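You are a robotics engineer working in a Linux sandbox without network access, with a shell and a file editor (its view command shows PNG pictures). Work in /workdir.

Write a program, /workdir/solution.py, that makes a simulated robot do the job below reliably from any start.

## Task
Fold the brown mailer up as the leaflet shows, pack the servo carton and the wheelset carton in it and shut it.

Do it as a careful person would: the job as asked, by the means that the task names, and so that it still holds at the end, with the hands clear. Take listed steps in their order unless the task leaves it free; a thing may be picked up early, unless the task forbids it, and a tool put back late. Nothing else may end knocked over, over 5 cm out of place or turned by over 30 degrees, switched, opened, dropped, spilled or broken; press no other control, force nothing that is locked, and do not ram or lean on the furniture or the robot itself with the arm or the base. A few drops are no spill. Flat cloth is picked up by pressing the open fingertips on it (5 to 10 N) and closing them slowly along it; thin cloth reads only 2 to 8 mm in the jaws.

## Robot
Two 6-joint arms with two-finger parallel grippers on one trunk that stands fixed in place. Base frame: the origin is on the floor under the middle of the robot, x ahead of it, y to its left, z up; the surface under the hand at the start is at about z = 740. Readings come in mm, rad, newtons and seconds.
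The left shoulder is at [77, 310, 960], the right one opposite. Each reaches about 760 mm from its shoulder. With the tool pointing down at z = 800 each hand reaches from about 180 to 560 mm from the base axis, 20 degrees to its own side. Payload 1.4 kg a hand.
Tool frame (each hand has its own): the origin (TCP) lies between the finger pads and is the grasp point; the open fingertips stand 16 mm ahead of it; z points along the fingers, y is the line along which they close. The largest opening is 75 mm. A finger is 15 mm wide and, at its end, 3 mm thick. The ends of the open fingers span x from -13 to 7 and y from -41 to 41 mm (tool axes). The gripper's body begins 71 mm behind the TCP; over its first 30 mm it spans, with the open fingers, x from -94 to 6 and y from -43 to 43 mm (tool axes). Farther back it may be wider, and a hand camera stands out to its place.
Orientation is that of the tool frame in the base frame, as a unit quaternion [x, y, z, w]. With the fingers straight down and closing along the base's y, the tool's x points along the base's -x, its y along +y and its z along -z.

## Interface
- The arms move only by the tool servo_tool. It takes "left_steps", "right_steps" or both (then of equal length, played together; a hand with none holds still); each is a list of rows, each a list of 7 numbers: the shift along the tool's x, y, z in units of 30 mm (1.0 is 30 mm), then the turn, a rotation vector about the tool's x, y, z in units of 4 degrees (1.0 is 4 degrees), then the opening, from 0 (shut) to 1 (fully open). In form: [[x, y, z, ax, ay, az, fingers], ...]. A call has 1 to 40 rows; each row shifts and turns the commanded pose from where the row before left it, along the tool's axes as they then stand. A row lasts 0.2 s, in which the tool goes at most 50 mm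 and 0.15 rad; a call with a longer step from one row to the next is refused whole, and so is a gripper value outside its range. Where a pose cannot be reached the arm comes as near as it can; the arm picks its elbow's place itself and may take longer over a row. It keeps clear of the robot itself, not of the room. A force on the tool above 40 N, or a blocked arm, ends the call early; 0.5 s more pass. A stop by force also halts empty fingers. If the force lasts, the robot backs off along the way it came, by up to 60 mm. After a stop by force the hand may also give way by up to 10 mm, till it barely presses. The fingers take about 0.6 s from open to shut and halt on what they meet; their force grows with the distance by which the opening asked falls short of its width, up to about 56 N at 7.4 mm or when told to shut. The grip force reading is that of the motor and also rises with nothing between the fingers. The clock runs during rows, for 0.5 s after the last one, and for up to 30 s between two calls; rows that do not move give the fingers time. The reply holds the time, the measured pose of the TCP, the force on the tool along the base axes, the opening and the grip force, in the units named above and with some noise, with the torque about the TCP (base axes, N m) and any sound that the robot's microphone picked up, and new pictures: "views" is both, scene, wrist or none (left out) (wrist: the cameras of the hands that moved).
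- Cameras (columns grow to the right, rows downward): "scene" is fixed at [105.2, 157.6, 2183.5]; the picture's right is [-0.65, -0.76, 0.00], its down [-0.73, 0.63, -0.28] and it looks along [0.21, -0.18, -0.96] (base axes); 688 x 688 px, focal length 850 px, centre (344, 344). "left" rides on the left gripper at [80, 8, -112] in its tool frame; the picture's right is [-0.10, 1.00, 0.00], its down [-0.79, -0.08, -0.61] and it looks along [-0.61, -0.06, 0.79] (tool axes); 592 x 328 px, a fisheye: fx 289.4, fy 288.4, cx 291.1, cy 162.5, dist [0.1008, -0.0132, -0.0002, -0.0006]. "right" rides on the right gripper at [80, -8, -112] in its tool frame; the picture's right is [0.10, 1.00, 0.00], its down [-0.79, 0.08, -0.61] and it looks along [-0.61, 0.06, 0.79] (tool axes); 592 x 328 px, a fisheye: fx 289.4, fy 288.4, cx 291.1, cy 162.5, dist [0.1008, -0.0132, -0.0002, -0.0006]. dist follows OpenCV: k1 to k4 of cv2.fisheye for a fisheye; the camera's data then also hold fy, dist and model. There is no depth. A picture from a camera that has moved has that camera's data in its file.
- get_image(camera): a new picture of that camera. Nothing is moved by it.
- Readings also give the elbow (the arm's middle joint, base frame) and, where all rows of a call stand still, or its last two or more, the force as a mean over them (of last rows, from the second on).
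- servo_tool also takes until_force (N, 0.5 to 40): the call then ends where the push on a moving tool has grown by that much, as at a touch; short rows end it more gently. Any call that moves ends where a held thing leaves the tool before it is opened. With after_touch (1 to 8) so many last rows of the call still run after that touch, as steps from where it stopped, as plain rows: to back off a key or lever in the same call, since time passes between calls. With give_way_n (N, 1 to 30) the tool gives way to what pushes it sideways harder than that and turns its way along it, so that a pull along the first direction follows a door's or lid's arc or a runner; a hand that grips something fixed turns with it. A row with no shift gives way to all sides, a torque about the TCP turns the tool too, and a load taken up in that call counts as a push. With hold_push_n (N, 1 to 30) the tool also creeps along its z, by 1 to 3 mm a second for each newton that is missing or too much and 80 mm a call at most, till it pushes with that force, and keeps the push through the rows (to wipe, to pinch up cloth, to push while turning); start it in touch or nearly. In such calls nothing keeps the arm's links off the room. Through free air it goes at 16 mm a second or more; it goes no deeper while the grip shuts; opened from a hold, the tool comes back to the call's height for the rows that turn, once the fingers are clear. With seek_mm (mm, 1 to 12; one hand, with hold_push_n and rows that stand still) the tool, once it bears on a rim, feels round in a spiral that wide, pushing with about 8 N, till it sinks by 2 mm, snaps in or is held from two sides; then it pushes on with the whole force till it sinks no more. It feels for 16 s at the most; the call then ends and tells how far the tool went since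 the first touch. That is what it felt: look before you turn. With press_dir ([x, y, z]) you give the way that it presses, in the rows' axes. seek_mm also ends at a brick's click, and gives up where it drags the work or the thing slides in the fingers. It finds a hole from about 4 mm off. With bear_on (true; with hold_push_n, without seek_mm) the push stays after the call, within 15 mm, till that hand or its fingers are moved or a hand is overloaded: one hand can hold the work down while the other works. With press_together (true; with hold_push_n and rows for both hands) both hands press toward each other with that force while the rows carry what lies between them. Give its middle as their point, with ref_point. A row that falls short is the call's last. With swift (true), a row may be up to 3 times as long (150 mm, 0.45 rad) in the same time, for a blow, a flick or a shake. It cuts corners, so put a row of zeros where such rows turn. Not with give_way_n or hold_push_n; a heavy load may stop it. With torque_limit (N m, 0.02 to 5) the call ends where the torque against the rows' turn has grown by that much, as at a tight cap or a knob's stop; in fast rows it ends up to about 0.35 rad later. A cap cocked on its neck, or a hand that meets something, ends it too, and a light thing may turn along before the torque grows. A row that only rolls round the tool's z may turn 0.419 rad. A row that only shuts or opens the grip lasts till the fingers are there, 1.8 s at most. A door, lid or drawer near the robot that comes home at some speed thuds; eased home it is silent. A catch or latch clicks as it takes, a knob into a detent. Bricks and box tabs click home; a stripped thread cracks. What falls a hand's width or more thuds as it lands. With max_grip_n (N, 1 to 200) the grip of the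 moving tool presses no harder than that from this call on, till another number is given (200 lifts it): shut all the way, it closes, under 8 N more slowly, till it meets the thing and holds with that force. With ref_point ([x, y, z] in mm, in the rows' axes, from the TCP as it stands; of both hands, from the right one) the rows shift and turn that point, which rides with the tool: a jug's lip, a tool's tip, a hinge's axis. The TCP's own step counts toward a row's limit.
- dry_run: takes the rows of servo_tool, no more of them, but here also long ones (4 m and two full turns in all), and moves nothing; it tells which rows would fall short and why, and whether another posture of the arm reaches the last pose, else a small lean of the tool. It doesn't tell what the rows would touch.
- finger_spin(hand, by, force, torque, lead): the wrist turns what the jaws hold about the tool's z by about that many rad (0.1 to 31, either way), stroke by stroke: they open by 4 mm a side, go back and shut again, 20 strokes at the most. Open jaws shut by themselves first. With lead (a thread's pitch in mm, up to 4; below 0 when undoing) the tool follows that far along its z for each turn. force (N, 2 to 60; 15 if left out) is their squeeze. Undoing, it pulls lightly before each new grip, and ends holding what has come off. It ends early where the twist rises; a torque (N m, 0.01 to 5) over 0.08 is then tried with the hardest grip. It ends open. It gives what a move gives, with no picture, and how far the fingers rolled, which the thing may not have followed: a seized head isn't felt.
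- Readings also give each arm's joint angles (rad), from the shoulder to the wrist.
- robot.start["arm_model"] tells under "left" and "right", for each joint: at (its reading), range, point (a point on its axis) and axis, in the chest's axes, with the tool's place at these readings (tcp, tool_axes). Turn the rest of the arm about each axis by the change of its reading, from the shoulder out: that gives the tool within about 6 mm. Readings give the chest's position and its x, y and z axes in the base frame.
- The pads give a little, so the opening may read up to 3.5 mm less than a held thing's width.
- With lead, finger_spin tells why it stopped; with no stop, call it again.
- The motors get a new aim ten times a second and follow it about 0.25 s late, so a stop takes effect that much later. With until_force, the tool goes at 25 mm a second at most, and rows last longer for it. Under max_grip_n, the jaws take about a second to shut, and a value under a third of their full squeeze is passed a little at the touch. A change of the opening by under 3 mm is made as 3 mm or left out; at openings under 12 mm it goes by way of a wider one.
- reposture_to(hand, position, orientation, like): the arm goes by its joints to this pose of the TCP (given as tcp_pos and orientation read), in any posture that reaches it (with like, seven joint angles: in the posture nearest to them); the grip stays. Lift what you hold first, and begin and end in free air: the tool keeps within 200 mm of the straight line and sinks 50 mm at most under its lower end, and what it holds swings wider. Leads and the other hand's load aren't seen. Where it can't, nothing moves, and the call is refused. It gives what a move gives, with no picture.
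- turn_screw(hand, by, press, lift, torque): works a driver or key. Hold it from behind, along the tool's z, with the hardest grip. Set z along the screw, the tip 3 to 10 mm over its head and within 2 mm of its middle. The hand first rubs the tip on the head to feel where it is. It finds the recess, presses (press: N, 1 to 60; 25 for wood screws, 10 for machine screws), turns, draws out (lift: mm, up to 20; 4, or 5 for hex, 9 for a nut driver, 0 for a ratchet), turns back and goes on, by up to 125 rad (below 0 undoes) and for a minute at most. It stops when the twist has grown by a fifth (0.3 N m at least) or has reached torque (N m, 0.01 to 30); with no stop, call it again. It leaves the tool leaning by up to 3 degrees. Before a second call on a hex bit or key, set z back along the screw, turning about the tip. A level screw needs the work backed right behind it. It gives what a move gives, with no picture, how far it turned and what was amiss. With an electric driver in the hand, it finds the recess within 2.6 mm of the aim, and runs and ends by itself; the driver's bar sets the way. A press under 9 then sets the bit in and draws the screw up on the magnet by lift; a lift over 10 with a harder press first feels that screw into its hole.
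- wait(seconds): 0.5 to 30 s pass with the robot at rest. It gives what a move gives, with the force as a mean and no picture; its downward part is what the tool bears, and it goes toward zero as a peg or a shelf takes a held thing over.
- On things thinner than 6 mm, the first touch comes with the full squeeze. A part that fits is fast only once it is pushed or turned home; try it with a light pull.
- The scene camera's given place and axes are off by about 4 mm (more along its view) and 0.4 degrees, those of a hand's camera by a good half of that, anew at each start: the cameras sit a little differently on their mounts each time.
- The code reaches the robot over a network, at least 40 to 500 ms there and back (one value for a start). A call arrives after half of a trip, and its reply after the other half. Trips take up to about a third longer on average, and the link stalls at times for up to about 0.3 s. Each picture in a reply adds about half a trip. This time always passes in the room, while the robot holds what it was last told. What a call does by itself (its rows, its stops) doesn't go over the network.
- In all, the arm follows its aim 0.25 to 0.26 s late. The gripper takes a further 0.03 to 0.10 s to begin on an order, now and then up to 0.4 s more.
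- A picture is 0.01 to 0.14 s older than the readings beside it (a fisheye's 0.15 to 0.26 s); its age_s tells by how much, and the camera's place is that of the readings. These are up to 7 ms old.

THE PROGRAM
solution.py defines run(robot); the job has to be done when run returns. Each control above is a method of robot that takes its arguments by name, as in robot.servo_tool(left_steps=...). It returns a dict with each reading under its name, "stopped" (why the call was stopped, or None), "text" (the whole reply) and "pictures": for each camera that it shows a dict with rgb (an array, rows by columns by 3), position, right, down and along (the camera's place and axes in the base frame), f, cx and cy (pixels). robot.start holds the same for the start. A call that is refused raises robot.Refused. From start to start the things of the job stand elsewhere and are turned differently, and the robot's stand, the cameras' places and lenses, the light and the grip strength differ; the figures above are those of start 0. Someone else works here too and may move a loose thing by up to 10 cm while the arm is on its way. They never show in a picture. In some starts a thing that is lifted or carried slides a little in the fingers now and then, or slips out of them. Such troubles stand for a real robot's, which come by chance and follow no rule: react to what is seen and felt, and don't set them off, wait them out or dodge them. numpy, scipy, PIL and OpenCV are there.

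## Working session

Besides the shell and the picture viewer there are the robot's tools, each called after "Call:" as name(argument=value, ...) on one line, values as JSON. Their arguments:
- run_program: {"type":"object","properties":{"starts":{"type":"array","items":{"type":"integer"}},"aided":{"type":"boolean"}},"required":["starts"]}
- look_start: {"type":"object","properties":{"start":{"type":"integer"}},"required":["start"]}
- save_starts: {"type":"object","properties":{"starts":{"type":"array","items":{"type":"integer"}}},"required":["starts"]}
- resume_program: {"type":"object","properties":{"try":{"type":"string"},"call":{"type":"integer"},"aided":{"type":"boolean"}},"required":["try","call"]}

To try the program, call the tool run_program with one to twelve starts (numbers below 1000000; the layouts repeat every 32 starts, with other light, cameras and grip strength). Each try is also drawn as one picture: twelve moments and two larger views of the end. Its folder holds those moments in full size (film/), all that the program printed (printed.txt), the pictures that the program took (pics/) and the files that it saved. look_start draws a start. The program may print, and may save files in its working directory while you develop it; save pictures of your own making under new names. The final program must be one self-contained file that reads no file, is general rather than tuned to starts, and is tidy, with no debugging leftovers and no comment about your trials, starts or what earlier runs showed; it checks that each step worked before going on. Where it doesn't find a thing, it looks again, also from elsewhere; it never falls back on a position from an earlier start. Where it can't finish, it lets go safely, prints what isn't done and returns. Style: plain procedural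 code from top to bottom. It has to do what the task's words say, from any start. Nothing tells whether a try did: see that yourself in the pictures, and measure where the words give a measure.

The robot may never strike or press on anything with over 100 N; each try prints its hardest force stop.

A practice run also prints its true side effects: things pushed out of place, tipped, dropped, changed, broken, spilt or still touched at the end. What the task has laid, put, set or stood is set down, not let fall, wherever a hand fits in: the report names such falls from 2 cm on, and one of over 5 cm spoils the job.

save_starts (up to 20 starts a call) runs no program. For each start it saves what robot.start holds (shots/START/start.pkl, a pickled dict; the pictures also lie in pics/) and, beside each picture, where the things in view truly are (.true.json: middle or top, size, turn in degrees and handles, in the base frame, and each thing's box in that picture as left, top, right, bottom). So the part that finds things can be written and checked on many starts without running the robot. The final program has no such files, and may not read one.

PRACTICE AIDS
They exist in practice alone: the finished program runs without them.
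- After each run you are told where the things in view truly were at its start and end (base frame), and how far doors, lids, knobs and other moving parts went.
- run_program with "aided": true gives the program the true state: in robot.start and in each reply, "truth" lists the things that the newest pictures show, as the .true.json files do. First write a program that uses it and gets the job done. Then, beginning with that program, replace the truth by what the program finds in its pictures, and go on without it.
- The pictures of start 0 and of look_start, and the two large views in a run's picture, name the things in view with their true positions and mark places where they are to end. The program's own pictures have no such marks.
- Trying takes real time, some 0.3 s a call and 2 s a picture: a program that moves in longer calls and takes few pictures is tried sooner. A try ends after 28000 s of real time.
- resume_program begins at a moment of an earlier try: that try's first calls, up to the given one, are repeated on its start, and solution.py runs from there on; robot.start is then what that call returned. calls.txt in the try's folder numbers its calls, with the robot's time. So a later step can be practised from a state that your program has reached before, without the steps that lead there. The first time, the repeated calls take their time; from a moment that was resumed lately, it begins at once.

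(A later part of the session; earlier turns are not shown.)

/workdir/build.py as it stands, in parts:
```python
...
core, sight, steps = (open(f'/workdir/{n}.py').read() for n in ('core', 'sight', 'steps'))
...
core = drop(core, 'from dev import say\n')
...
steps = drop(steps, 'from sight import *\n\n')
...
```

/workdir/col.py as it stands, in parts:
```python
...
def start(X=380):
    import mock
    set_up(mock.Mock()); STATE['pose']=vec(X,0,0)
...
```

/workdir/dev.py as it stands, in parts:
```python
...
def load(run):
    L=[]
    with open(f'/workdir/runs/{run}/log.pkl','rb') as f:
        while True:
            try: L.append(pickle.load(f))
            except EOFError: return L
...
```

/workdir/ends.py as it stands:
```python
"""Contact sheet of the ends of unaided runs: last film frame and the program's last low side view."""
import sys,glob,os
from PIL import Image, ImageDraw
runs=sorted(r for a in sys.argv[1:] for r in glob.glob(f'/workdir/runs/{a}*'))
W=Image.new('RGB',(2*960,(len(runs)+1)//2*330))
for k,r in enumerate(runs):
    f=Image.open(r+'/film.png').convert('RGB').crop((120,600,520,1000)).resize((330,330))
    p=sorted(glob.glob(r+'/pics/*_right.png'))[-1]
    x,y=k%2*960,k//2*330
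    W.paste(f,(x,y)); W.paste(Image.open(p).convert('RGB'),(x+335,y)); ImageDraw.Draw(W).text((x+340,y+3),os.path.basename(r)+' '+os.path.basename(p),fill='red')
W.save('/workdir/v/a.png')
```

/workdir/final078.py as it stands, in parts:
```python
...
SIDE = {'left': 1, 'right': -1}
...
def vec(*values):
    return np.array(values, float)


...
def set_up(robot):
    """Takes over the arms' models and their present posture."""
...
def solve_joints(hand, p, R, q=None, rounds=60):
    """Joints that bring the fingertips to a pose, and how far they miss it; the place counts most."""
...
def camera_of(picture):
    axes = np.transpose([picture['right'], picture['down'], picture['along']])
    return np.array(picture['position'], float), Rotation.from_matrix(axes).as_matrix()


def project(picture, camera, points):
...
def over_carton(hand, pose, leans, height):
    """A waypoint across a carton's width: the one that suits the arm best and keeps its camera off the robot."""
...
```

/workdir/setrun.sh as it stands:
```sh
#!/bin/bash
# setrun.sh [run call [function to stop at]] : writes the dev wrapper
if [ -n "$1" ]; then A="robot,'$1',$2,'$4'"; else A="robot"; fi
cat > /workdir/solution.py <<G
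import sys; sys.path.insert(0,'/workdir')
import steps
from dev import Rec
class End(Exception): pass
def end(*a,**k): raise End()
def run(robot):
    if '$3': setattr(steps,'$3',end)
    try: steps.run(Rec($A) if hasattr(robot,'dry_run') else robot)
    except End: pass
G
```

View /workdir/v/a.png

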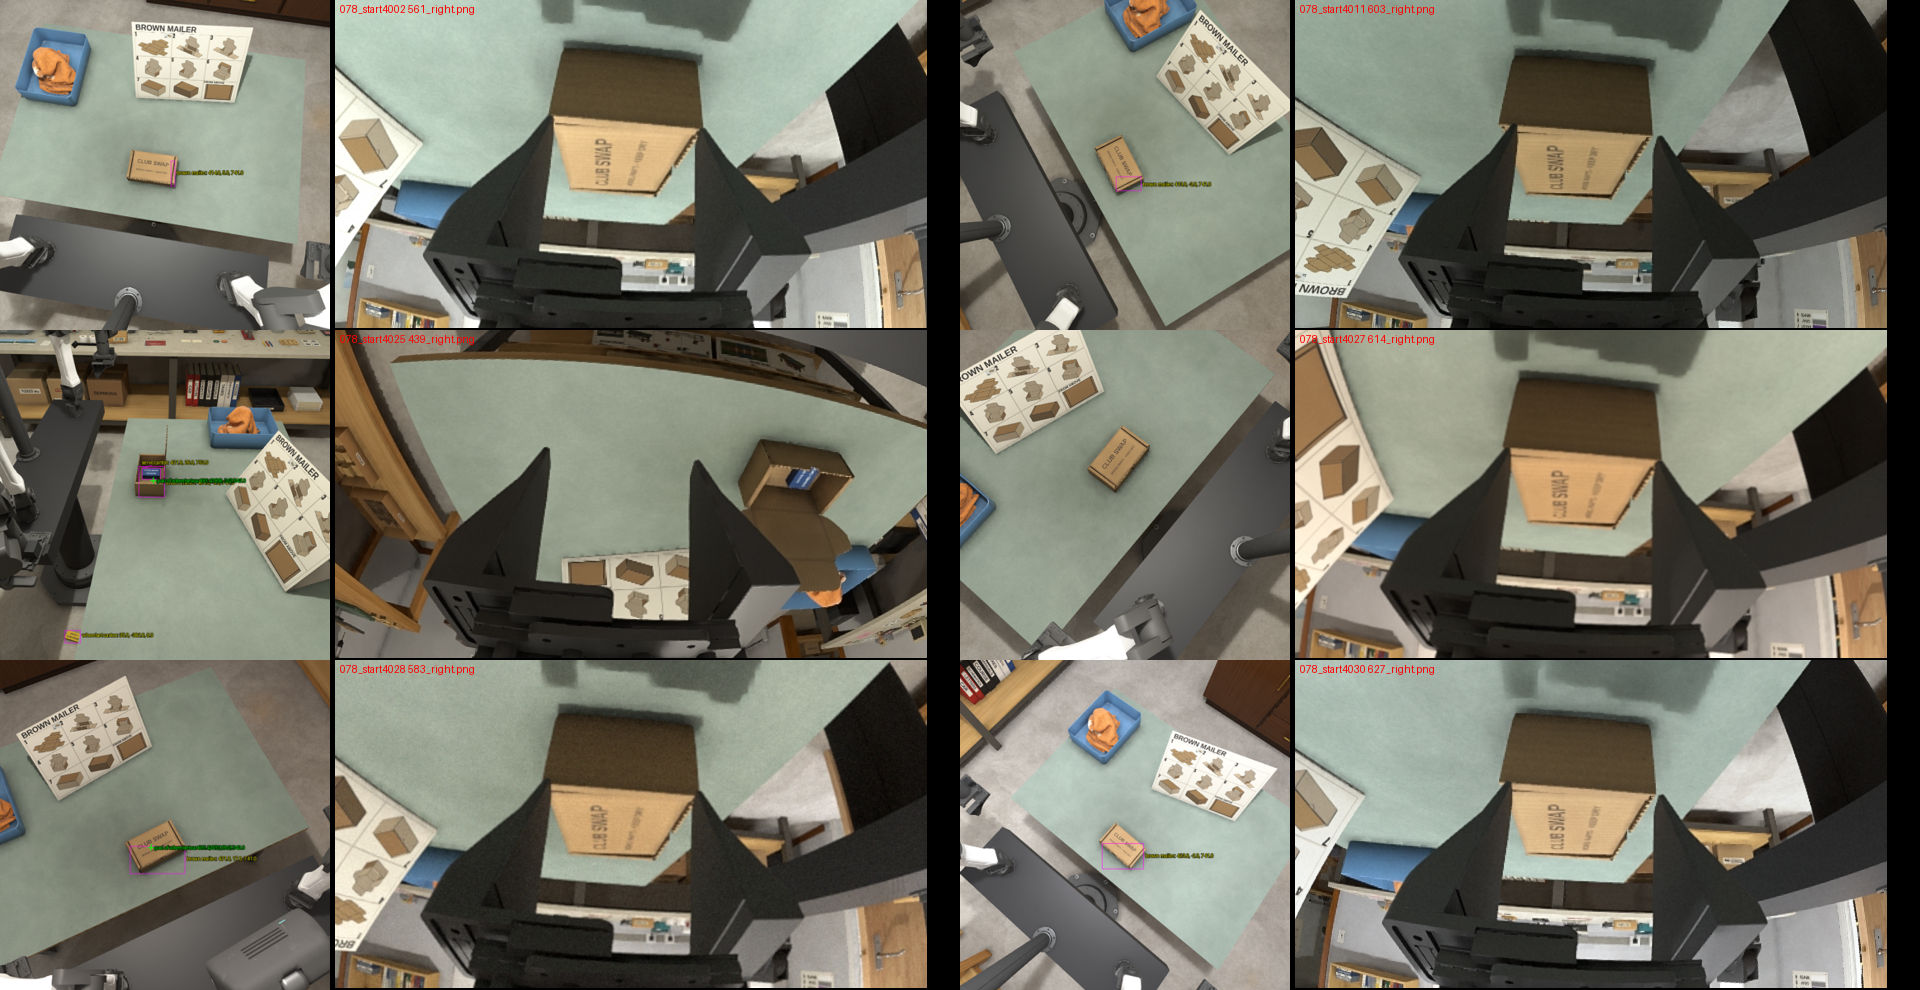

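```bash
cd /workdir && ./setrun.sh && python3 - <<'E'
import pickle,types,numpy as np,core,steps
from core import *
st=pickle.load(open('shots/25/start.pkl','rb')); core.set_up(types.SimpleNamespace(start=st))
for hand,s in SIDE.items():
  for y in (400,450,500,550,600,650):
    out=[]
    for leans in ((32,),(20,0)):
        p,R=steps.over_carton(hand,vec(400,s*y,0),leans,8)
        q,m=solve_joints(hand,p,R); q2,m2=solve_joints(hand,p+[0,0,50]-25*R[:,2]+25*R[:,0]*[1,1,0],R)
        out+=[np.round(R[:,2],2),np.degrees(q).round(),round(m,1),round(m2,1)]
    print(hand,y,*out)
E
python3 build.py && python3 -c "import solution" && cp solution.py final079.py && diff final078.py solution.py
```

```text
left 400 [ 0.5  0.  -0.8] [-20.  23. 138. -12.  80. -17.] 0.0 0.0 [ 0.3  0.  -0.9] [-17.  28. 125.   8.  84. -16.] 0.0 0.0
left 450 [ 0.5  0.  -0.8] [-28.  26. 132.  -7.  76. -24.] 0.0 0.0 [ 0.3  0.  -0.9] [-25.  31. 119.  12.  82. -24.] 0.0 0.0
left 500 [ 0.5  0.  -0.8] [-35.  30. 125.  -2.  72. -31.] 0.0 0.0 [ 0.3  0.  -0.9] [-32.  35. 112.  16.  80. -31.] 0.0 0.0
left 550 [ 0.5  0.  -0.8] [-42.  35. 115.   5.  69. -37.] 0.0 0.0 [ 0.3  0.  -0.9] [-38.  40. 103.  21.  78. -36.] 0.0 0.0
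left 600 [ 0.5  0.  -0.8] [-47.  41. 104.  12.  67. -42.] 0.0 0.0 [ 0.3  0.  -0.9] [-43.  46.  92.  28.  76. -41.] 0.0 0.0
left 650 [ 0.5  0.  -0.8] [-51.  47.  91.  20.  66. -47.] 0.0 0.0 [ 0.3  0.  -0.9] [-48.  53.  78.  36.  75. -46.] 0.0 0.0
right 400 [ 0.5  0.  -0.8] [-20.  23. 138. -12.  80. -17.] 0.0 0.0 [ 0.3  0.  -0.9] [-17.  28. 125.   8.  84. -16.] 0.0 0.0
right 450 [ 0.5  0.  -0.8] [-28.  26. 132.  -7.  76. -24.] 0.0 0.0 [ 0.3  0.  -0.9] [-25.  31. 119.  12.  82. -24.] 0.0 0.0
right 500 [ 0.5  0.  -0.8] [-35.  30. 125.  -2.  72. -31.] 0.0 0.0 [ 0.3  0.  -0.9] [-32.  35. 112.  16.  80. -31.] 0.0 0.0
right 550 [ 0.5  0.  -0.8] [-42.  35. 115.   5.  69. -37.] 0.0 0.0 [ 0.3  0.  -0.9] [-38.  40. 103.  21.  78. -36.] 0.0 0.0
right 600 [ 0.5  0.  -0.8] [-47.  41. 104.  12.  67. -42.] 0.0 0.0 [ 0.3  0.  -0.9] [-43.  46.  92.  28.  76. -41.] 0.0 0.0
right 650 [ 0.5  0.  -0.8] [-51.  47.  91.  20.  66. -47.] 0.0 0.0 [ 0.3  0.  -0.9] [-48.  53.  78.  36.  75. -46.] 0.0 0.0
1311,1312c1311,1313
<     """Sets the lifted carton down beyond the blank's flaps; gives how it then lies, or None."""
<     R, spot = goal(hand)[1], vec(400, 400 * SIDE[hand], 0)
---
>     """Sets the lifted carton down beyond the sweep of the blank's flaps; gives how it then lies, or None."""
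>     R, s = goal(hand)[1], SIDE[hand]
>     spot = vec(400, s * max(400, s * STATE['pose'][1] + 345), 0)
```

Call:
run_program(starts=[4057,4038,4031,4013,4021,4029])

```text
start 4057: the program ran to its end; ended at 1052 s after 553 calls; force stops 0; side effects: none; picture: runs/079_start4057/film.png
truly, at the start (base frame, mm): brown mailer middle [462.0, -204.0, 741.0], turned -121.0 degrees; servo carton middle [500.0, 124.0, 750.0], turned -105.0 degrees; brown mailer inside top [465.0, -206.0, 743.0], turned -121.0 degrees; wheelset carton middle [443.0, -469.0, 749.0], turned 156.0 degrees; brown mailer right inner wall middle [363.0, -368.0, 741.0], turned to 0.0 degrees (shut 90.0, open 0.0); brown mailer right wall top middle [381.0, -338.0, 741.0], turned to 0.0 degrees (shut 90.0, open 0.0); brown mailer right outer wall middle [399.0, -307.0, 741.0], turned to -0.0 degrees (shut 90.0, open 0.0); brown mailer right back ear middle [478.0, -341.0, 741.0], turned to 0.0 degrees (shut 90.0, open 0.0); brown mailer right front ear middle [333.0, -253.0, 741.0], turned to -0.0 degrees (shut 90.0, open 0.0)
truly, at the end (base frame, mm): brown mailer middle [420.0, -1.0, 741.0], turned -89.0 degrees; servo carton middle [417.0, 27.0, 753.0], turned 2.0 degrees
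truly, parts that move: brown mailer right inner wall turns from 90 (shut) to 0 (open) degrees: 0 at the start, 0 to 121.8 on the way, 91.5 at the end; brown mailer right wall top turns from 90 (shut) to 0 (open) degrees: 0 at the start, 0 to 89.3 on the way, 87.9 at the end; brown mailer right outer wall turns from 90 (shut) to 0 (open) degrees: -0 at the start, -0 to 90.4 on the way, 89.6 at the end; brown mailer right back ear turns from 90 (shut) to 0 (open) degrees: 0 at the start, -0.9 to 148.7 on the way, 89.5 at the end; brown mailer right front ear turns from 90 (shut) to 0 (open) degrees: -0 at the start, -6.8 to 153.6 on the way, 89.5 at the end; brown mailer left front ear turns from 90 (shut) to 0 (open) degrees: -0 at the start, -6.8 to 151.6 on the way, 89.5 at the end; brown mailer front wall turns from 90 (shut) to 0 (open) degrees: 0 at the start, -0.1 to 138.2 on the way, 89.3 at the end; brown mailer left outer wall turns from 90 (shut) to 0 (open) degrees: -0 at the start, -0.2 to 90.4 on the way, 89.6 at the end
Done: the mailer is folded, packed and shut.

start 4038: the program ran to its end; ended at 1078 s after 541 calls; force stops 1, the hardest at 42 N; side effects: none; picture: runs/079_start4038/film.png
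truly, at the start (base frame, mm): brown mailer middle [398.0, -159.0, 741.0], turned -86.0 degrees; servo carton middle [473.0, 222.0, 750.0], turned -18.0 degrees; brown mailer inside top [402.0, -159.0, 743.0], turned -86.0 degrees; wheelset carton middle [434.0, -493.0, 749.0], turned -25.0 degrees; brown mailer right front ear middle [320.0, -274.0, 741.0], turned to -0.0 degrees (shut 90.0, open 0.0); brown mailer right outer wall middle [406.0, -280.0, 741.0], turned to -0.0 degrees (shut 90.0, open 0.0); brown mailer right wall top middle [408.0, -316.0, 741.0], turned to 0.0 degrees (shut 90.0, open 0.0); brown mailer right inner wall middle [411.0, -351.0, 741.0], turned to 0.0 degrees (shut 90.0, open 0.0); brown mailer front wall middle [312.0, -165.0, 741.0], turned to 0.0 degrees (shut 90.0, open 0.0); brown mailer right back ear middle [490.0, -262.0, 741.0], turned to 0.0 degrees (shut 90.0, open 0.0); brown mailer back wall middle [485.0, -154.0, 741.0], turned to -0.0 degrees (shut 90.0, open 0.0); brown mailer right lid wing middle [576.0, -249.0, 741.0], turned to 0.0 degrees (shut 90.0, open 0.0); brown mailer left front ear middle [306.0, -56.0, 741.0], turned to -0.0 degrees (shut 90.0, open 0.0); brown mailer left outer wall middle [390.0, -39.0, 741.0], turned to -0.0 degrees (shut 90.0, open 0.0); brown mailer lid middle [569.0, -148.0, 741.0], turned to -0.0 degrees (shut 90.0, open 0.0); brown mailer left back ear middle [476.0, -45.0, 741.0], turned to 0.0 degrees (shut 90.0, open 0.0)
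truly, at the end (base frame, mm): brown mailer middle [425.0, -8.0, 741.0], turned -91.0 degrees; servo carton middle [425.0, 20.0, 753.0], turned 0.0 degrees
truly, parts that move: brown mailer right front ear turns from 90 (shut) to 0 (open) degrees: -0 at the start, -5.9 to 154.3 on the way, 89.5 at the end; brown mailer right outer wall turns from 90 (shut) to 0 (open) degrees: -0 at the start, -0 to 90.4 on the way, 89.6 at the end; brown mailer right wall top turns from 90 (shut) to 0 (open) degrees: 0 at the start, -0.2 to 93.3 on the way, 89.4 at the end; brown mailer right inner wall turns from 90 (shut) to 0 (open) degrees: 0 at the start, 0 to 106.9 on the way, 90 at the end; brown mailer front wall turns from 90 (shut) to 0 (open) degrees: 0 at the start, -0.1 to 137.8 on the way, 89.2 at the end; brown mailer right back ear turns from 90 (shut) to 0 (open) degrees: 0 at the start, -5.5 to 170.9 on the way, 89.5 at the end; brown mailer back wall turns from 90 (shut) to 0 (open) degrees: -0 at the start, -0 to 138.4 on the way, 91 at the end; brown mailer right lid wing turns from 90 (shut) to 0 (open) degrees: 0 at the start, -1.2 to 161.8 on the way, 94.5 at the end
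Done: the mailer is folded, packed and shut.

start 4031: the program ran to its end; ended at 1152 s after 589 calls; force stops 0; side effects: none; picture: runs/079_start4031/film.png
truly, at the start (base frame, mm): brown mailer middle [401.0, 11.0, 741.0], turned -60.0 degrees; servo carton middle [390.0, 382.0, 750.0], turned -119.0 degrees; brown mailer inside top [404.0, 13.0, 743.0], turned -60.0 degrees; wheelset carton middle [397.0, -264.0, 749.0], turned -150.0 degrees; brown mailer right front ear middle [382.0, -126.0, 741.0], turned to -0.0 degrees (shut 90.0, open 0.0); brown mailer front wall middle [326.0, -33.0, 741.0], turned to 0.0 degrees (shut 90.0, open 0.0); brown mailer right outer wall middle [462.0, -94.0, 741.0], turned to -0.0 degrees (shut 90.0, open 0.0); brown mailer right wall top middle [480.0, -125.0, 741.0], turned to 0.0 degrees (shut 90.0, open 0.0); brown mailer right inner wall middle [497.0, -155.0, 741.0], turned to 0.0 degrees (shut 90.0, open 0.0); brown mailer left front ear middle [272.0, 62.0, 741.0], turned to -0.0 degrees (shut 90.0, open 0.0); brown mailer right back ear middle [529.0, -40.0, 741.0], turned to 0.0 degrees (shut 90.0, open 0.0); brown mailer left outer wall middle [340.0, 115.0, 741.0], turned to -0.0 degrees (shut 90.0, open 0.0); brown mailer back wall middle [476.0, 54.0, 741.0], turned to -0.0 degrees (shut 90.0, open 0.0); brown mailer left wall top middle [322.0, 146.0, 741.0], turned to 0.0 degrees (shut 90.0, open 0.0); brown mailer left back ear middle [420.0, 148.0, 741.0], turned to 0.0 degrees (shut 90.0, open 0.0); brown mailer left inner wall middle [304.0, 177.0, 741.0], turned to 0.0 degrees (shut 90.0, open 0.0)
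truly, at the end (base frame, mm): brown mailer middle [427.0, 4.0, 741.0], turned -91.0 degrees; servo carton middle [428.0, 28.0, 753.0], turned 180.0 degrees
truly, parts that move: brown mailer right front ear turns from 90 (shut) to 0 (open) degrees: -0 at the start, -0.8 to 155.1 on the way, 89.5 at the end; brown mailer front wall turns from 90 (shut) to 0 (open) degrees: 0 at the start, -0.2 to 134.7 on the way, 89.3 at the end; brown mailer right outer wall turns from 90 (shut) to 0 (open) degrees: -0 at the start, -0 to 90.4 on the way, 89.6 at the end; brown mailer right wall top turns from 90 (shut) to 0 (open) degrees: 0 at the start, -0.1 to 97.9 on the way, 88.2 at the end; brown mailer right inner wall turns from 90 (shut) to 0 (open) degrees: 0 at the start, 0 to 108 on the way, 91.2 at the end; brown mailer left front ear turns from 90 (shut) to 0 (open) degrees: -0 at the start, -0.8 to 148.8 on the way, 89.5 at the end; brown mailer right back ear turns from 90 (shut) to 0 (open) degrees: 0 at the start, -1.7 to 171.1 on the way, 89.5 at the end; brown mailer left outer wall turns from 90 (shut) to 0 (open) degrees: -0 at the start, -0 to 90.4 on the way, 89.6 at the end
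Done: the mailer is folded, packed and shut.

start 4013: the program ran to its end; ended at 1059 s after 579 calls; force stops 0; side effects: none; picture: runs/079_start4013/film.png
truly, at the start (base frame, mm): brown mailer middle [443.0, -55.0, 741.0], turned 119.0 degrees; servo carton middle [435.0, 250.0, 750.0], turned 133.0 degrees; brown mailer inside top [440.0, -57.0, 743.0], turned 119.0 degrees; wheelset carton middle [513.0, -416.0, 749.0], turned -15.0 degrees; brown mailer right inner wall middle [349.0, 112.0, 741.0], turned to 0.0 degrees (shut 90.0, open 0.0); brown mailer right wall top middle [366.0, 81.0, 741.0], turned to 0.0 degrees (shut 90.0, open 0.0); brown mailer left lid wing middle [344.0, -228.0, 741.0], turned to 0.0 degrees (shut 90.0, open 0.0); brown mailer left back ear middle [423.0, -192.0, 741.0], turned to 0.0 degrees (shut 90.0, open 0.0); brown mailer right outer wall middle [384.0, 50.0, 741.0], turned to -0.0 degrees (shut 90.0, open 0.0); brown mailer lid middle [294.0, -140.0, 741.0], turned to -0.0 degrees (shut 90.0, open 0.0); brown mailer back wall middle [368.0, -98.0, 741.0], turned to -0.0 degrees (shut 90.0, open 0.0); brown mailer right back ear middle [316.0, -3.0, 741.0], turned to 0.0 degrees (shut 90.0, open 0.0); brown mailer tuck flap middle [223.0, -180.0, 741.0], turned to -0.0 degrees (shut 90.0, open 0.0); brown mailer right front ear middle [464.0, 81.0, 741.0], turned to -0.0 degrees (shut 90.0, open 0.0); brown mailer left outer wall middle [503.0, -161.0, 741.0], turned to -0.0 degrees (shut 90.0, open 0.0); brown mailer right lid wing middle [244.0, -52.0, 741.0], turned to 0.0 degrees (shut 90.0, open 0.0)
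truly, at the end (base frame, mm): brown mailer middle [431.0, 9.0, 741.0], turned -88.0 degrees; servo carton middle [428.0, 34.0, 753.0], turned -177.0 degrees
truly, parts that move: brown mailer right inner wall turns from 90 (shut) to 0 (open) degrees: 0 at the start, 0 to 117.7 on the way, 91.7 at the end; brown mailer right wall top turns from 90 (shut) to 0 (open) degrees: 0 at the start, 0 to 89 on the way, 87.7 at the end; brown mailer left lid wing turns from 90 (shut) to 0 (open) degrees: 0 at the start, 0 to 162.4 on the way, 94.6 at the end; brown mailer left back ear turns from 90 (shut) to 0 (open) degrees: 0 at the start, -5 to 166.2 on the way, 89.9 at the end; brown mailer right outer wall turns from 90 (shut) to 0 (open) degrees: -0 at the start, -0 to 90.4 on the way, 89.6 at the end; brown mailer lid turns from 90 (shut) to 0 (open) degrees: -0 at the start, -10.7 to 91.5 on the way, 91.5 at the end; brown mailer back wall turns from 90 (shut) to 0 (open) degrees: -0 at the start, -0 to 138.1 on the way, 91 at the end; brown mailer right back ear turns from 90 (shut) to 0 (open) degrees: 0 at the start, -0.9 to 159.5 on the way, 89.5 at the end
Done: the mailer is folded, packed and shut.

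start 4021: the program ran to its end; ended at 1030 s after 561 calls; force stops 1, the hardest at 40 N; side effects: none; picture: runs/079_start4021/film.png
truly, at the start (base frame, mm): brown mailer middle [475.0, -112.0, 741.0], turned 19.0 degrees; servo carton middle [486.0, 265.0, 750.0], turned 43.0 degrees; brown mailer inside top [473.0, -108.0, 743.0], turned 19.0 degrees; wheelset carton middle [519.0, -386.0, 749.0], turned -109.0 degrees; brown mailer left lid wing middle [323.0, 16.0, 741.0], turned to 0.0 degrees (shut 90.0, open 0.0); brown mailer tuck flap middle [391.0, 126.0, 741.0], turned to -0.0 degrees (shut 90.0, open 0.0); brown mailer lid middle [418.0, 50.0, 741.0], turned to -0.0 degrees (shut 90.0, open 0.0); brown mailer left back ear middle [344.0, -68.0, 741.0], turned to 0.0 degrees (shut 90.0, open 0.0); brown mailer back wall middle [446.0, -30.0, 741.0], turned to -0.0 degrees (shut 90.0, open 0.0); brown mailer right lid wing middle [513.0, 83.0, 741.0], turned to 0.0 degrees (shut 90.0, open 0.0); brown mailer left outer wall middle [360.0, -152.0, 741.0], turned to -0.0 degrees (shut 90.0, open 0.0); brown mailer left wall top middle [327.0, -164.0, 741.0], turned to 0.0 degrees (shut 90.0, open 0.0); brown mailer left inner wall middle [293.0, -175.0, 741.0], turned to 0.0 degrees (shut 90.0, open 0.0); brown mailer right back ear middle [549.0, 4.0, 741.0], turned to 0.0 degrees (shut 90.0, open 0.0); brown mailer left front ear middle [400.0, -228.0, 741.0], turned to -0.0 degrees (shut 90.0, open 0.0); brown mailer right outer wall middle [589.0, -72.0, 741.0], turned to -0.0 degrees (shut 90.0, open 0.0)
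truly, at the end (base frame, mm): brown mailer middle [426.0, 2.0, 741.0], turned -92.0 degrees; servo carton middle [425.0, 31.0, 753.0], turned -2.0 degrees
truly, parts that move: brown mailer left lid wing turns from 90 (shut) to 0 (open) degrees: 0 at the start, 0 to 159.2 on the way, 93.9 at the end; brown mailer tuck flap turns from 90 (shut) to 0 (open) degrees: -0 at the start, -0 to 114.3 on the way, 88.1 at the end; brown mailer lid turns from 90 (shut) to 0 (open) degrees: -0 at the start, -10.3 to 91.5 on the way, 91.5 at the end; brown mailer left back ear turns from 90 (shut) to 0 (open) degrees: 0 at the start, -0.8 to 148.5 on the way, 89.5 at the end; brown mailer back wall turns from 90 (shut) to 0 (open) degrees: -0 at the start, -0 to 138.6 on the way, 91 at the end; brown mailer right lid wing turns from 90 (shut) to 0 (open) degrees: 0 at the start, -0.2 to 161.2 on the way, 94.9 at the end; brown mailer left outer wall turns from 90 (shut) to 0 (open) degrees: -0 at the start, -0 to 90.4 on the way, 89.6 at the end; brown mailer left wall top turns from 90 (shut) to 0 (open) degrees: 0 at the start, 0 to 88.8 on the way, 87.5 at the end
Done: the mailer is folded, packed and shut.

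start 4029: the program ran to its end; ended at 1210 s after 554 calls; force stops 1, the hardest at 40 N; side effects: none; picture: runs/079_start4029/film.png
truly, at the start (base frame, mm): brown mailer middle [346.0, 86.0, 741.0], turned -59.0 degrees; servo carton middle [350.0, 422.0, 750.0], turned 166.0 degrees; brown mailer inside top [349.0, 88.0, 743.0], turned -59.0 degrees; wheelset carton middle [372.0, -293.0, 749.0], turned -167.0 degrees; brown mailer right front ear middle [328.0, -51.0, 741.0], turned to -0.0 degrees (shut 90.0, open 0.0); brown mailer front wall middle [272.0, 42.0, 741.0], turned to 0.0 degrees (shut 90.0, open 0.0); brown mailer right outer wall middle [408.0, -18.0, 741.0], turned to -0.0 degrees (shut 90.0, open 0.0); brown mailer right wall top middle [426.0, -48.0, 741.0], turned to 0.0 degrees (shut 90.0, open 0.0); brown mailer left front ear middle [217.0, 136.0, 741.0], turned to -0.0 degrees (shut 90.0, open 0.0); brown mailer right inner wall middle [444.0, -79.0, 741.0], turned to 0.0 degrees (shut 90.0, open 0.0); brown mailer right back ear middle [474.0, 37.0, 741.0], turned to 0.0 degrees (shut 90.0, open 0.0); brown mailer back wall middle [420.0, 131.0, 741.0], turned to -0.0 degrees (shut 90.0, open 0.0); brown mailer left outer wall middle [283.0, 190.0, 741.0], turned to -0.0 degrees (shut 90.0, open 0.0); brown mailer left wall top middle [265.0, 221.0, 741.0], turned to 0.0 degrees (shut 90.0, open 0.0); brown mailer left back ear middle [363.0, 223.0, 741.0], turned to 0.0 degrees (shut 90.0, open 0.0); brown mailer left inner wall middle [247.0, 251.0, 741.0], turned to 0.0 degrees (shut 90.0, open 0.0)
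truly, at the end (base frame, mm): brown mailer middle [419.0, -5.0, 741.0], turned -94.0 degrees; servo carton middle [418.0, 20.0, 753.0], turned 177.0 degrees
truly, parts that move: brown mailer right front ear turns from 90 (shut) to 0 (open) degrees: -0 at the start, -4.4 to 154.7 on the way, 89.5 at the end; brown mailer front wall turns from 90 (shut) to 0 (open) degrees: 0 at the start, 0 to 136.9 on the way, 89.3 at the end; brown mailer right outer wall turns from 90 (shut) to 0 (open) degrees: -0 at the start, -0 to 90.4 on the way, 89.6 at the end; brown mailer right wall top turns from 90 (shut) to 0 (open) degrees: 0 at the start, -0.2 to 88.9 on the way, 87.5 at the end; brown mailer left front ear turns from 90 (shut) to 0 (open) degrees: -0 at the start, -4.4 to 151.7 on the way, 89.5 at the end; brown mailer right inner wall turns from 90 (shut) to 0 (open) degrees: 0 at the start, 0 to 134.3 on the way, 91.8 at the end; brown mailer right back ear turns from 90 (shut) to 0 (open) degrees: 0 at the start, -5.3 to 162.5 on the way, 89.5 at the end; brown mailer back wall turns from 90 (shut) to 0 (open) degrees: -0 at the start, -0 to 138.3 on the way, 91 at the end
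Done: the mailer is folded, packed and shut.
```

```bash
cd /workdir && python3 ends.py 079; for r in runs/079*; do echo $r $(ls $r/pics/*_left.png $r/pics/*_right.png | xargs -n1 basename | sort | tail -n +13 | tr '\n' ' '); done
```

```text
runs/079_start4013 028_left.png 044_right.png 431_left.png 450_right.png 611_right.png 613_right.png
runs/079_start4021 027_left.png 044_right.png 412_left.png 431_right.png 594_right.png 596_right.png
runs/079_start4029 028_left.png 045_right.png 417_left.png 436_right.png 590_right.png 592_right.png
runs/079_start4031 029_left.png 046_right.png 407_left.png 428_left.png 433_left.png 445_left.png 464_right.png 626_right.png 628_right.png
runs/079_start4038 026_left.png 043_right.png 397_left.png 416_right.png 575_right.png 577_right.png
runs/079_start4057 027_left.png 043_right.png 405_left.png 424_right.png 586_right.png 588_right.png
```

View /workdir/v/a.png

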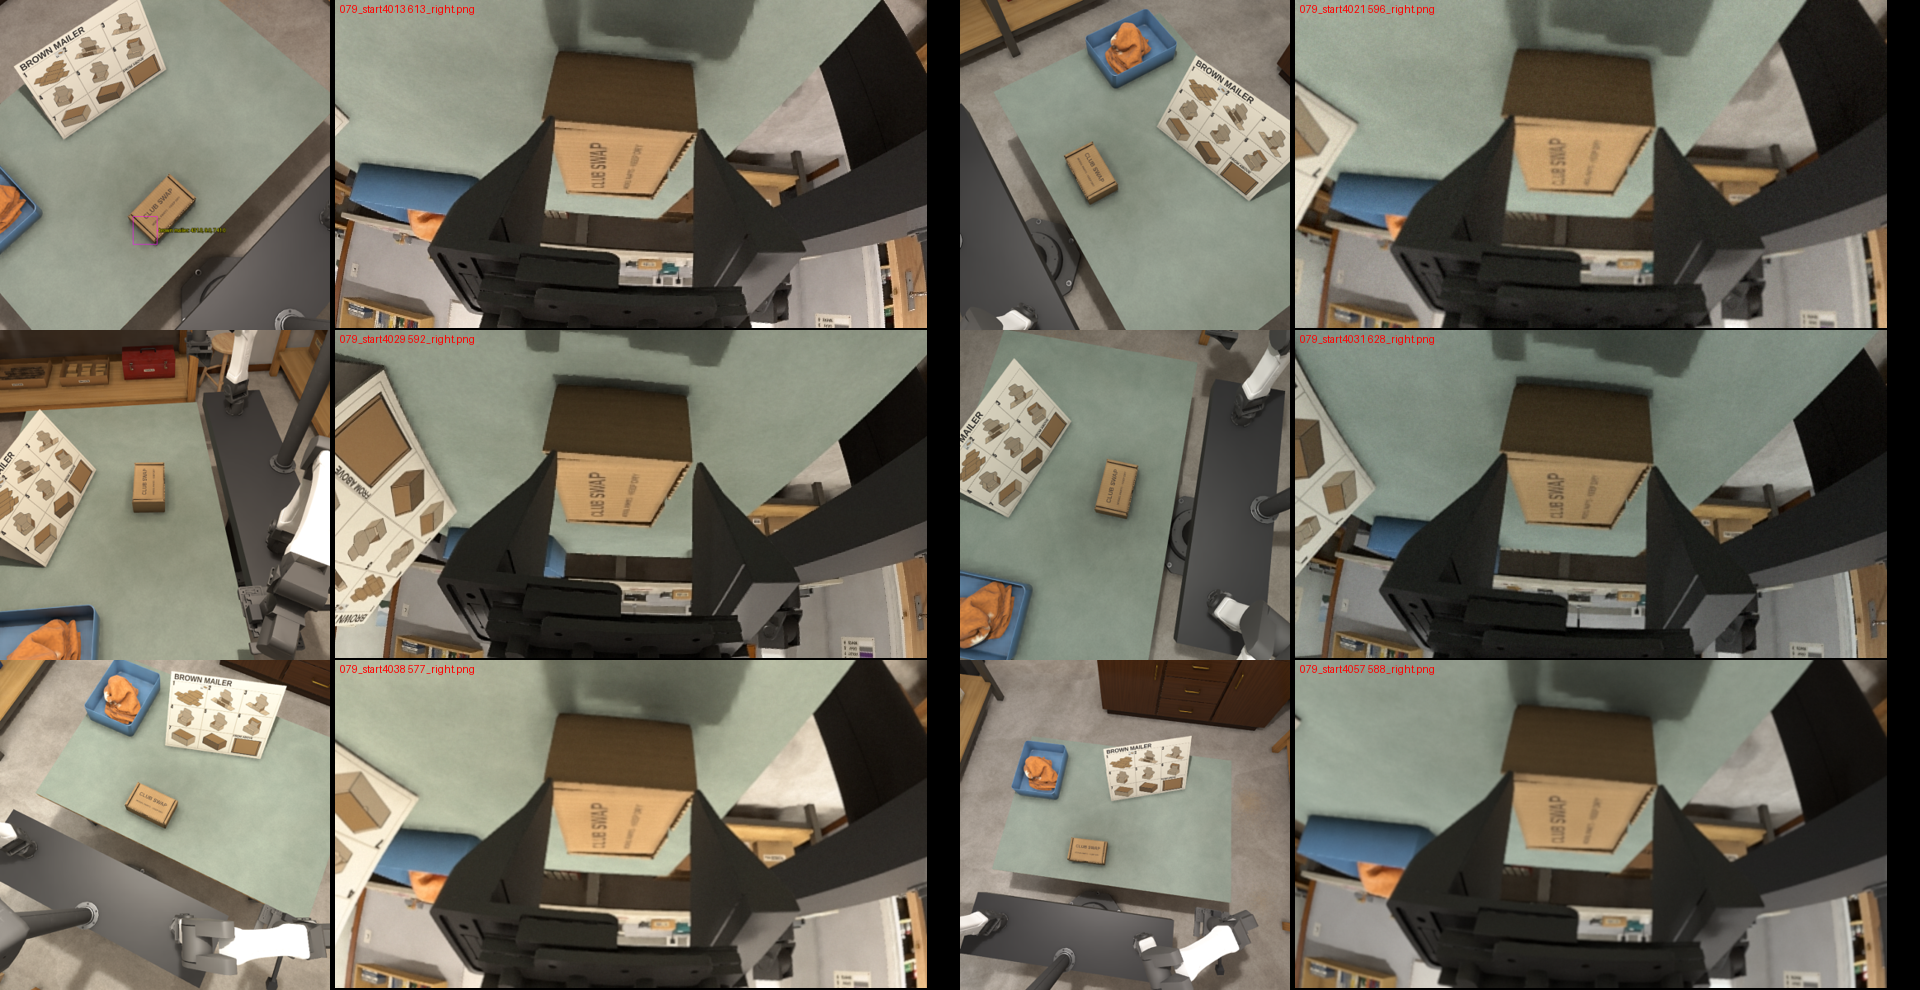

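```bash
cd /workdir && cat > packed.py <<'E'
"""The scene picture after the second carton was packed, cropped round the box."""
import sys,glob,os,json,numpy as np,core
from PIL import Image, ImageDraw
runs=sorted(r for a in sys.argv[1:] for r in glob.glob(f'/workdir/runs/{a}*'))
W=Image.new('RGB',(6*300,(len(runs)+5)//6*300))
for k,r in enumerate(runs):
    num=lambda p:int(os.path.basename(p).split('_')[0])
    rs=sorted(map(num,glob.glob(r+'/pics/*_right.png'))); sc=sorted(map(num,glob.glob(r+'/pics/*_scene.png')))
    last=[n for n in rs if n<rs[-1]-90][-1]
    n=[s for s in sc if s>last][4]
    pic=json.load(open(f'{r}/pics/{n:03d}_scene.json'))
    u,v=core.project(pic,core.camera_of(pic),core.vec(420,0,770))
    im=Image.open(f'{r}/pics/{n:03d}_scene.png').convert('RGB').crop((u-90,v-90,u+90,v+90)).resize((300,300),Image.LANCZOS)
    ImageDraw.Draw(im).text((3,3),os.path.basename(r)+f' {n}',fill='red'); W.paste(im,(k%6*300,k//6*300))
W.save('/workdir/v/b.png')
E
python3 packed.py 078_start4002 078_start4011 078_start4027 078_start4028 078_start4030 079; ls runs/079_start4031/pics | grep png | awk -F_ '$1>400 && $1<466' | tr '\n' ' '
python3 -c "
from PIL import Image, ImageDraw
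import glob,os
ps=[p for p in sorted(glob.glob('runs/079_start4031/pics/*.png')) if 404<int(os.path.basename(p)[:3])<462]
W=Image.new('RGB',(5*380,(len(ps)+4)//5*380))
for k,p in enumerate(ps):
    im=Image.open(p).convert('RGB'); im.thumbnail((380,380)); ImageDraw.Draw(im).text((5,5),os.path.basename(p),fill='red'); W.paste(im,(k%5*380,k//5*380))
W.save('v/a.png')
"
```

```text
405_scene.png 407_left.png 412_scene.png 416_scene.png 419_scene.png 425_scene.png 426_scene.png 428_left.png 430_scene.png 431_scene.png 433_left.png 445_left.png 450_scene.png 453_scene.png 456_scene.png 461_scene.png 462_scene.png 464_right.png 
```

View /workdir/v/b.png

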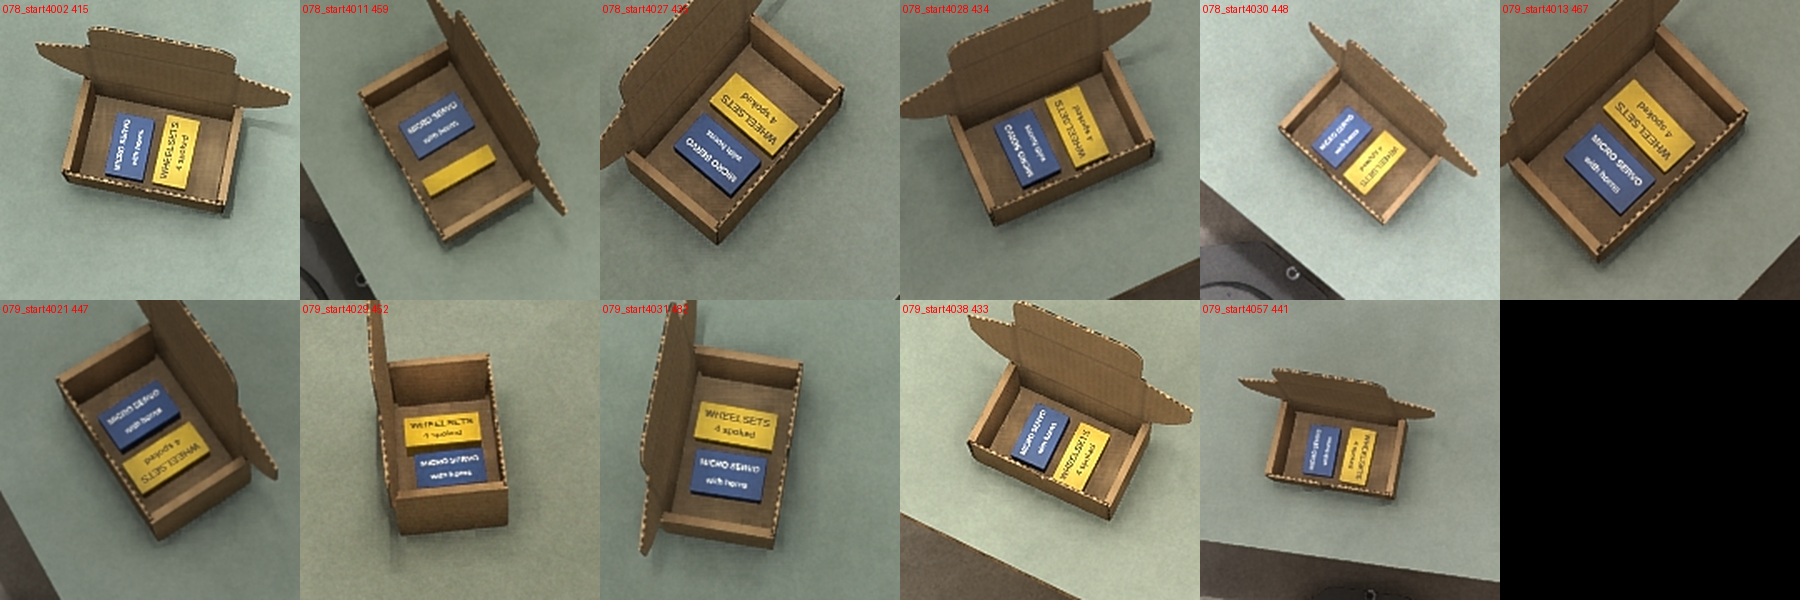

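View /workdir/v/a.png

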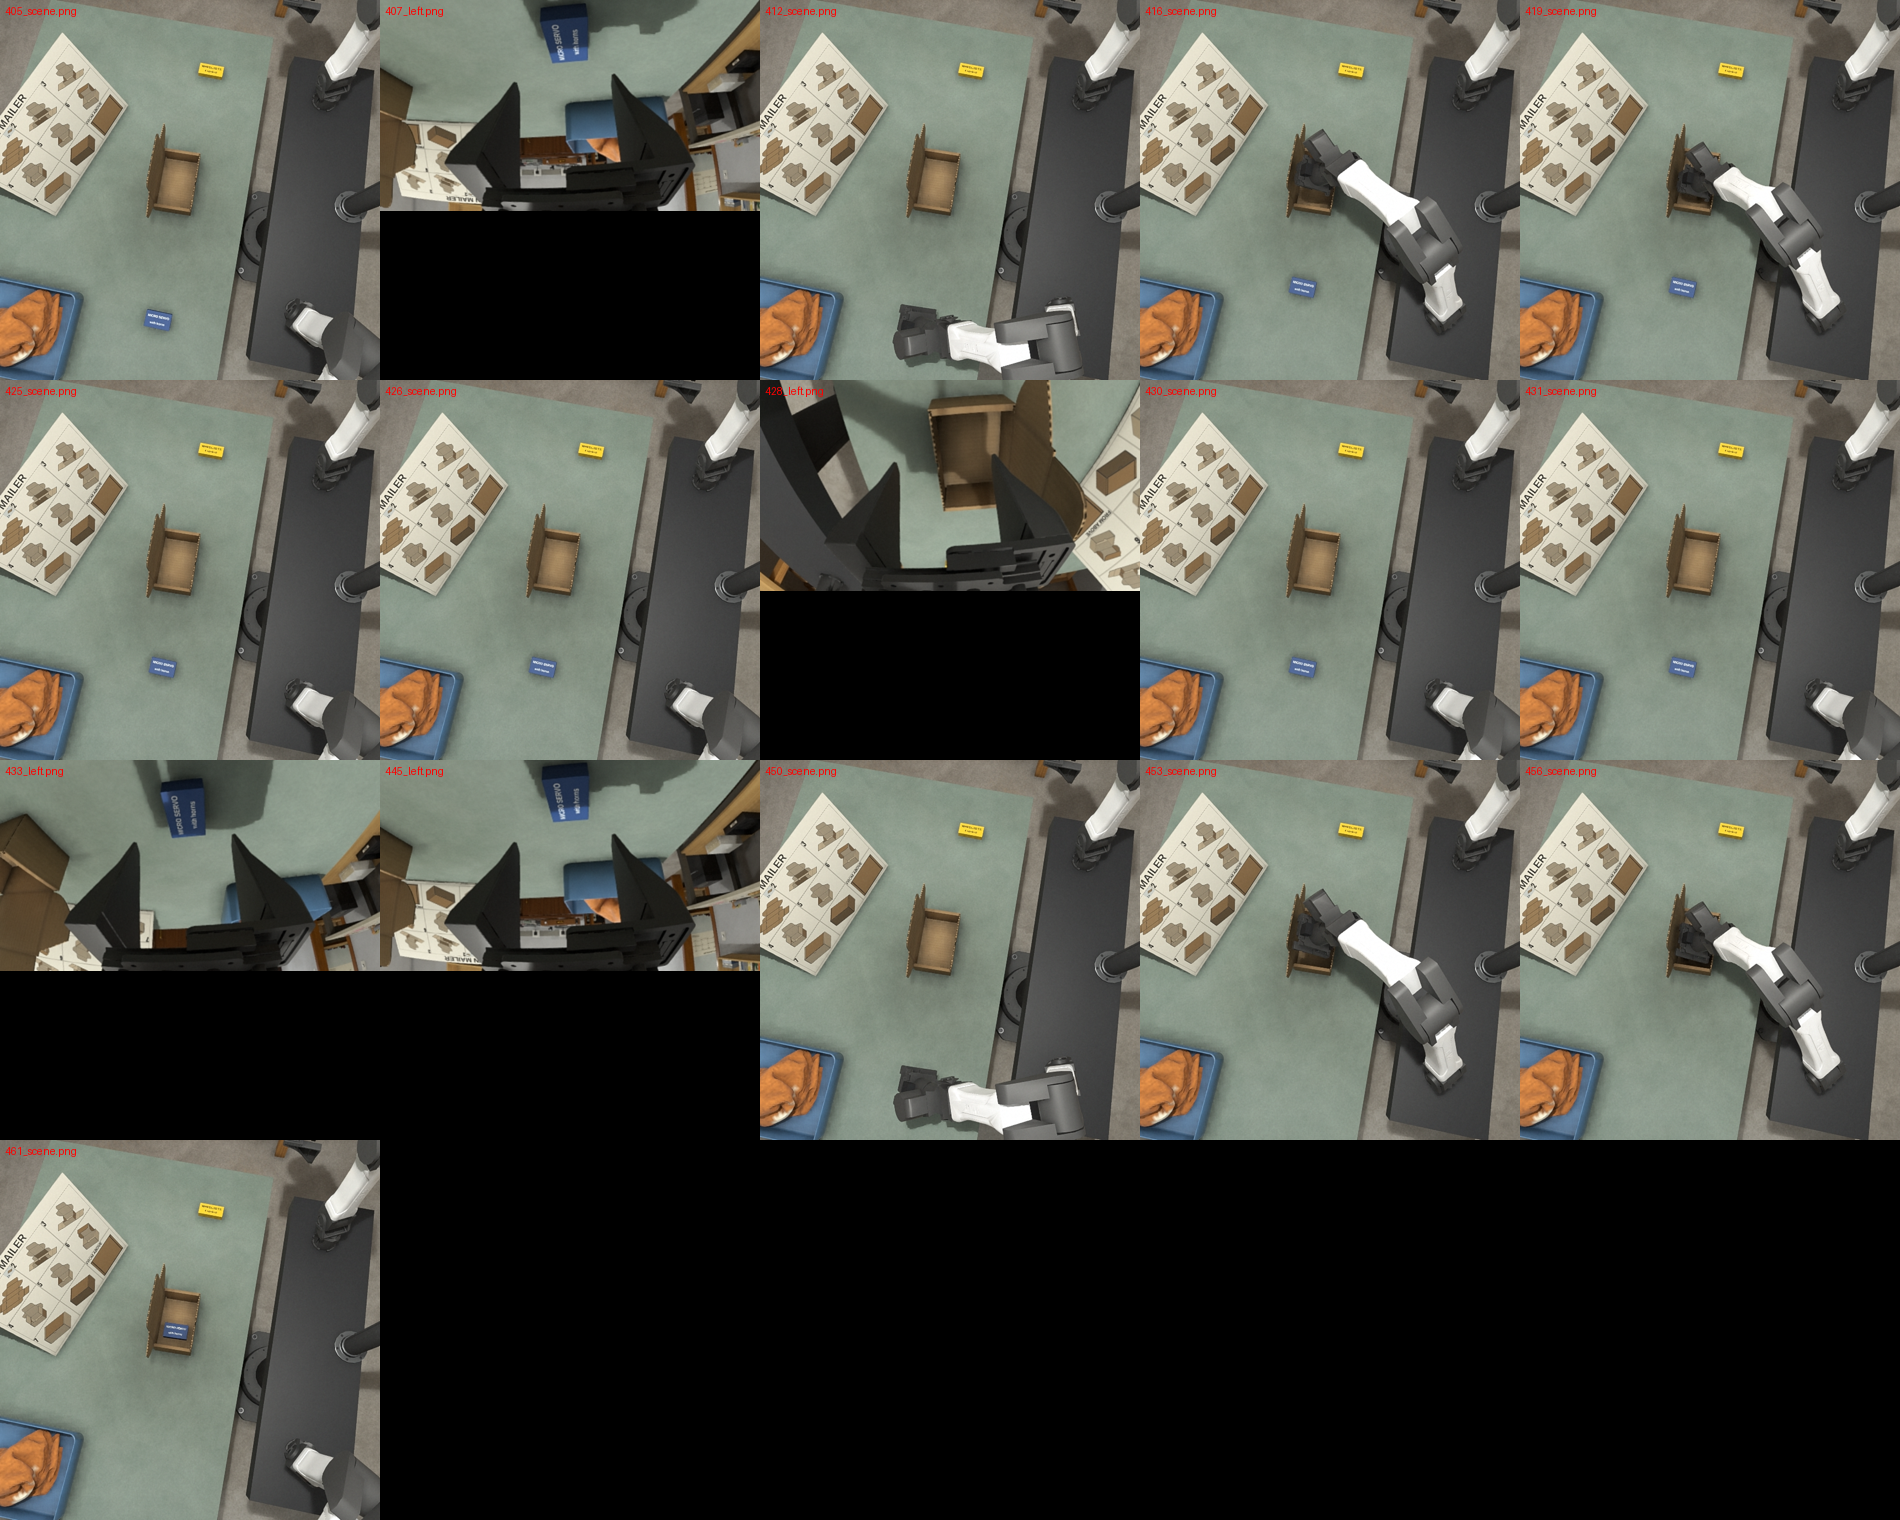

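```bash
cd /workdir && ls runs/078_start4011/pics | grep "left.png\|right.png" | tr '\n' ' '; python3 -c "
from PIL import Image, ImageDraw
import glob,os
ps=[p for p in sorted(glob.glob('runs/078_start4011/pics/*.png')) if 22<int(os.path.basename(p)[:3])<80 or 420<int(os.path.basename(p)[:3])<460][:20]
W=Image.new('RGB',(5*380,(len(ps)+4)//5*380))
for k,p in enumerate(ps):
    im=Image.open(p).convert('RGB'); im.thumbnail((380,380)); ImageDraw.Draw(im).text((5,5),os.path.basename(p),fill='red'); W.paste(im,(k%5*380,k//5*380))
W.save('v/a.png')
"; python3 - <<'E'
import ast,re
src=open('/workdir/solution.py').read(); tree=ast.parse(src)
names=[n.name for n in tree.body if isinstance(n,(ast.FunctionDef,ast.ClassDef))]+[t.id for n in tree.body if isinstance(n,ast.Assign) for t in ast.walk(n.targets[0]) if isinstance(t,ast.Name)]
used={n.id for n in ast.walk(tree) if isinstance(n,ast.Name) and isinstance(n.ctx,ast.Load)}
print('unused globals',[n for n in names if n not in used]); print('dups',{n for n in names if names.count(n)>1})
for f in ast.walk(tree):
    if isinstance(f,ast.FunctionDef):
        st={n.id for n in ast.walk(f) if isinstance(n,ast.Name) and isinstance(n.ctx,ast.Store)}|{a.arg for a in f.args.args}
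        ld={n.id for n in ast.walk(f) if isinstance(n,ast.Name) and isinstance(n.ctx,ast.Load)}
        if st-ld-{'_'}: print(f.name,st-ld-{'_'})
print('long',[(i+1,len(l)) for i,l in enumerate(src.split('\n')) if len(l)>135])
print(re.findall(r'#[^-\n]*$',src,flags=re.M))
E
```

```text
000_left.png 000_right.png 004_left.png 006_left.png 007_left.png 009_left.png 010_left.png 014_right.png 016_right.png 018_right.png 020_right.png 021_right.png 028_left.png 045_right.png 399_left.png 418_right.png 430_right.png 442_right.png 601_right.png 603_right.png unused globals ['run']
dups set()
long [(74, 137), (558, 139), (712, 142), (777, 145), (1212, 136), (1554, 140)]
['# rad that a joint trails its aim', '# N m / rad', '# rad; a straighter elbow could snap through', "# joint zeros (6), shift and tilt of the arm's foot (5), shift and turn of its camera (6)", "# The mailer's frame: x from the middle of its base to the lid, y to the left.", '# Each panel: what it hangs on, a point of that crease, the way it points when flat, and its outline.', "# the box's pose for folding its sides and lid", '# the opening that slides on the side wall']
```

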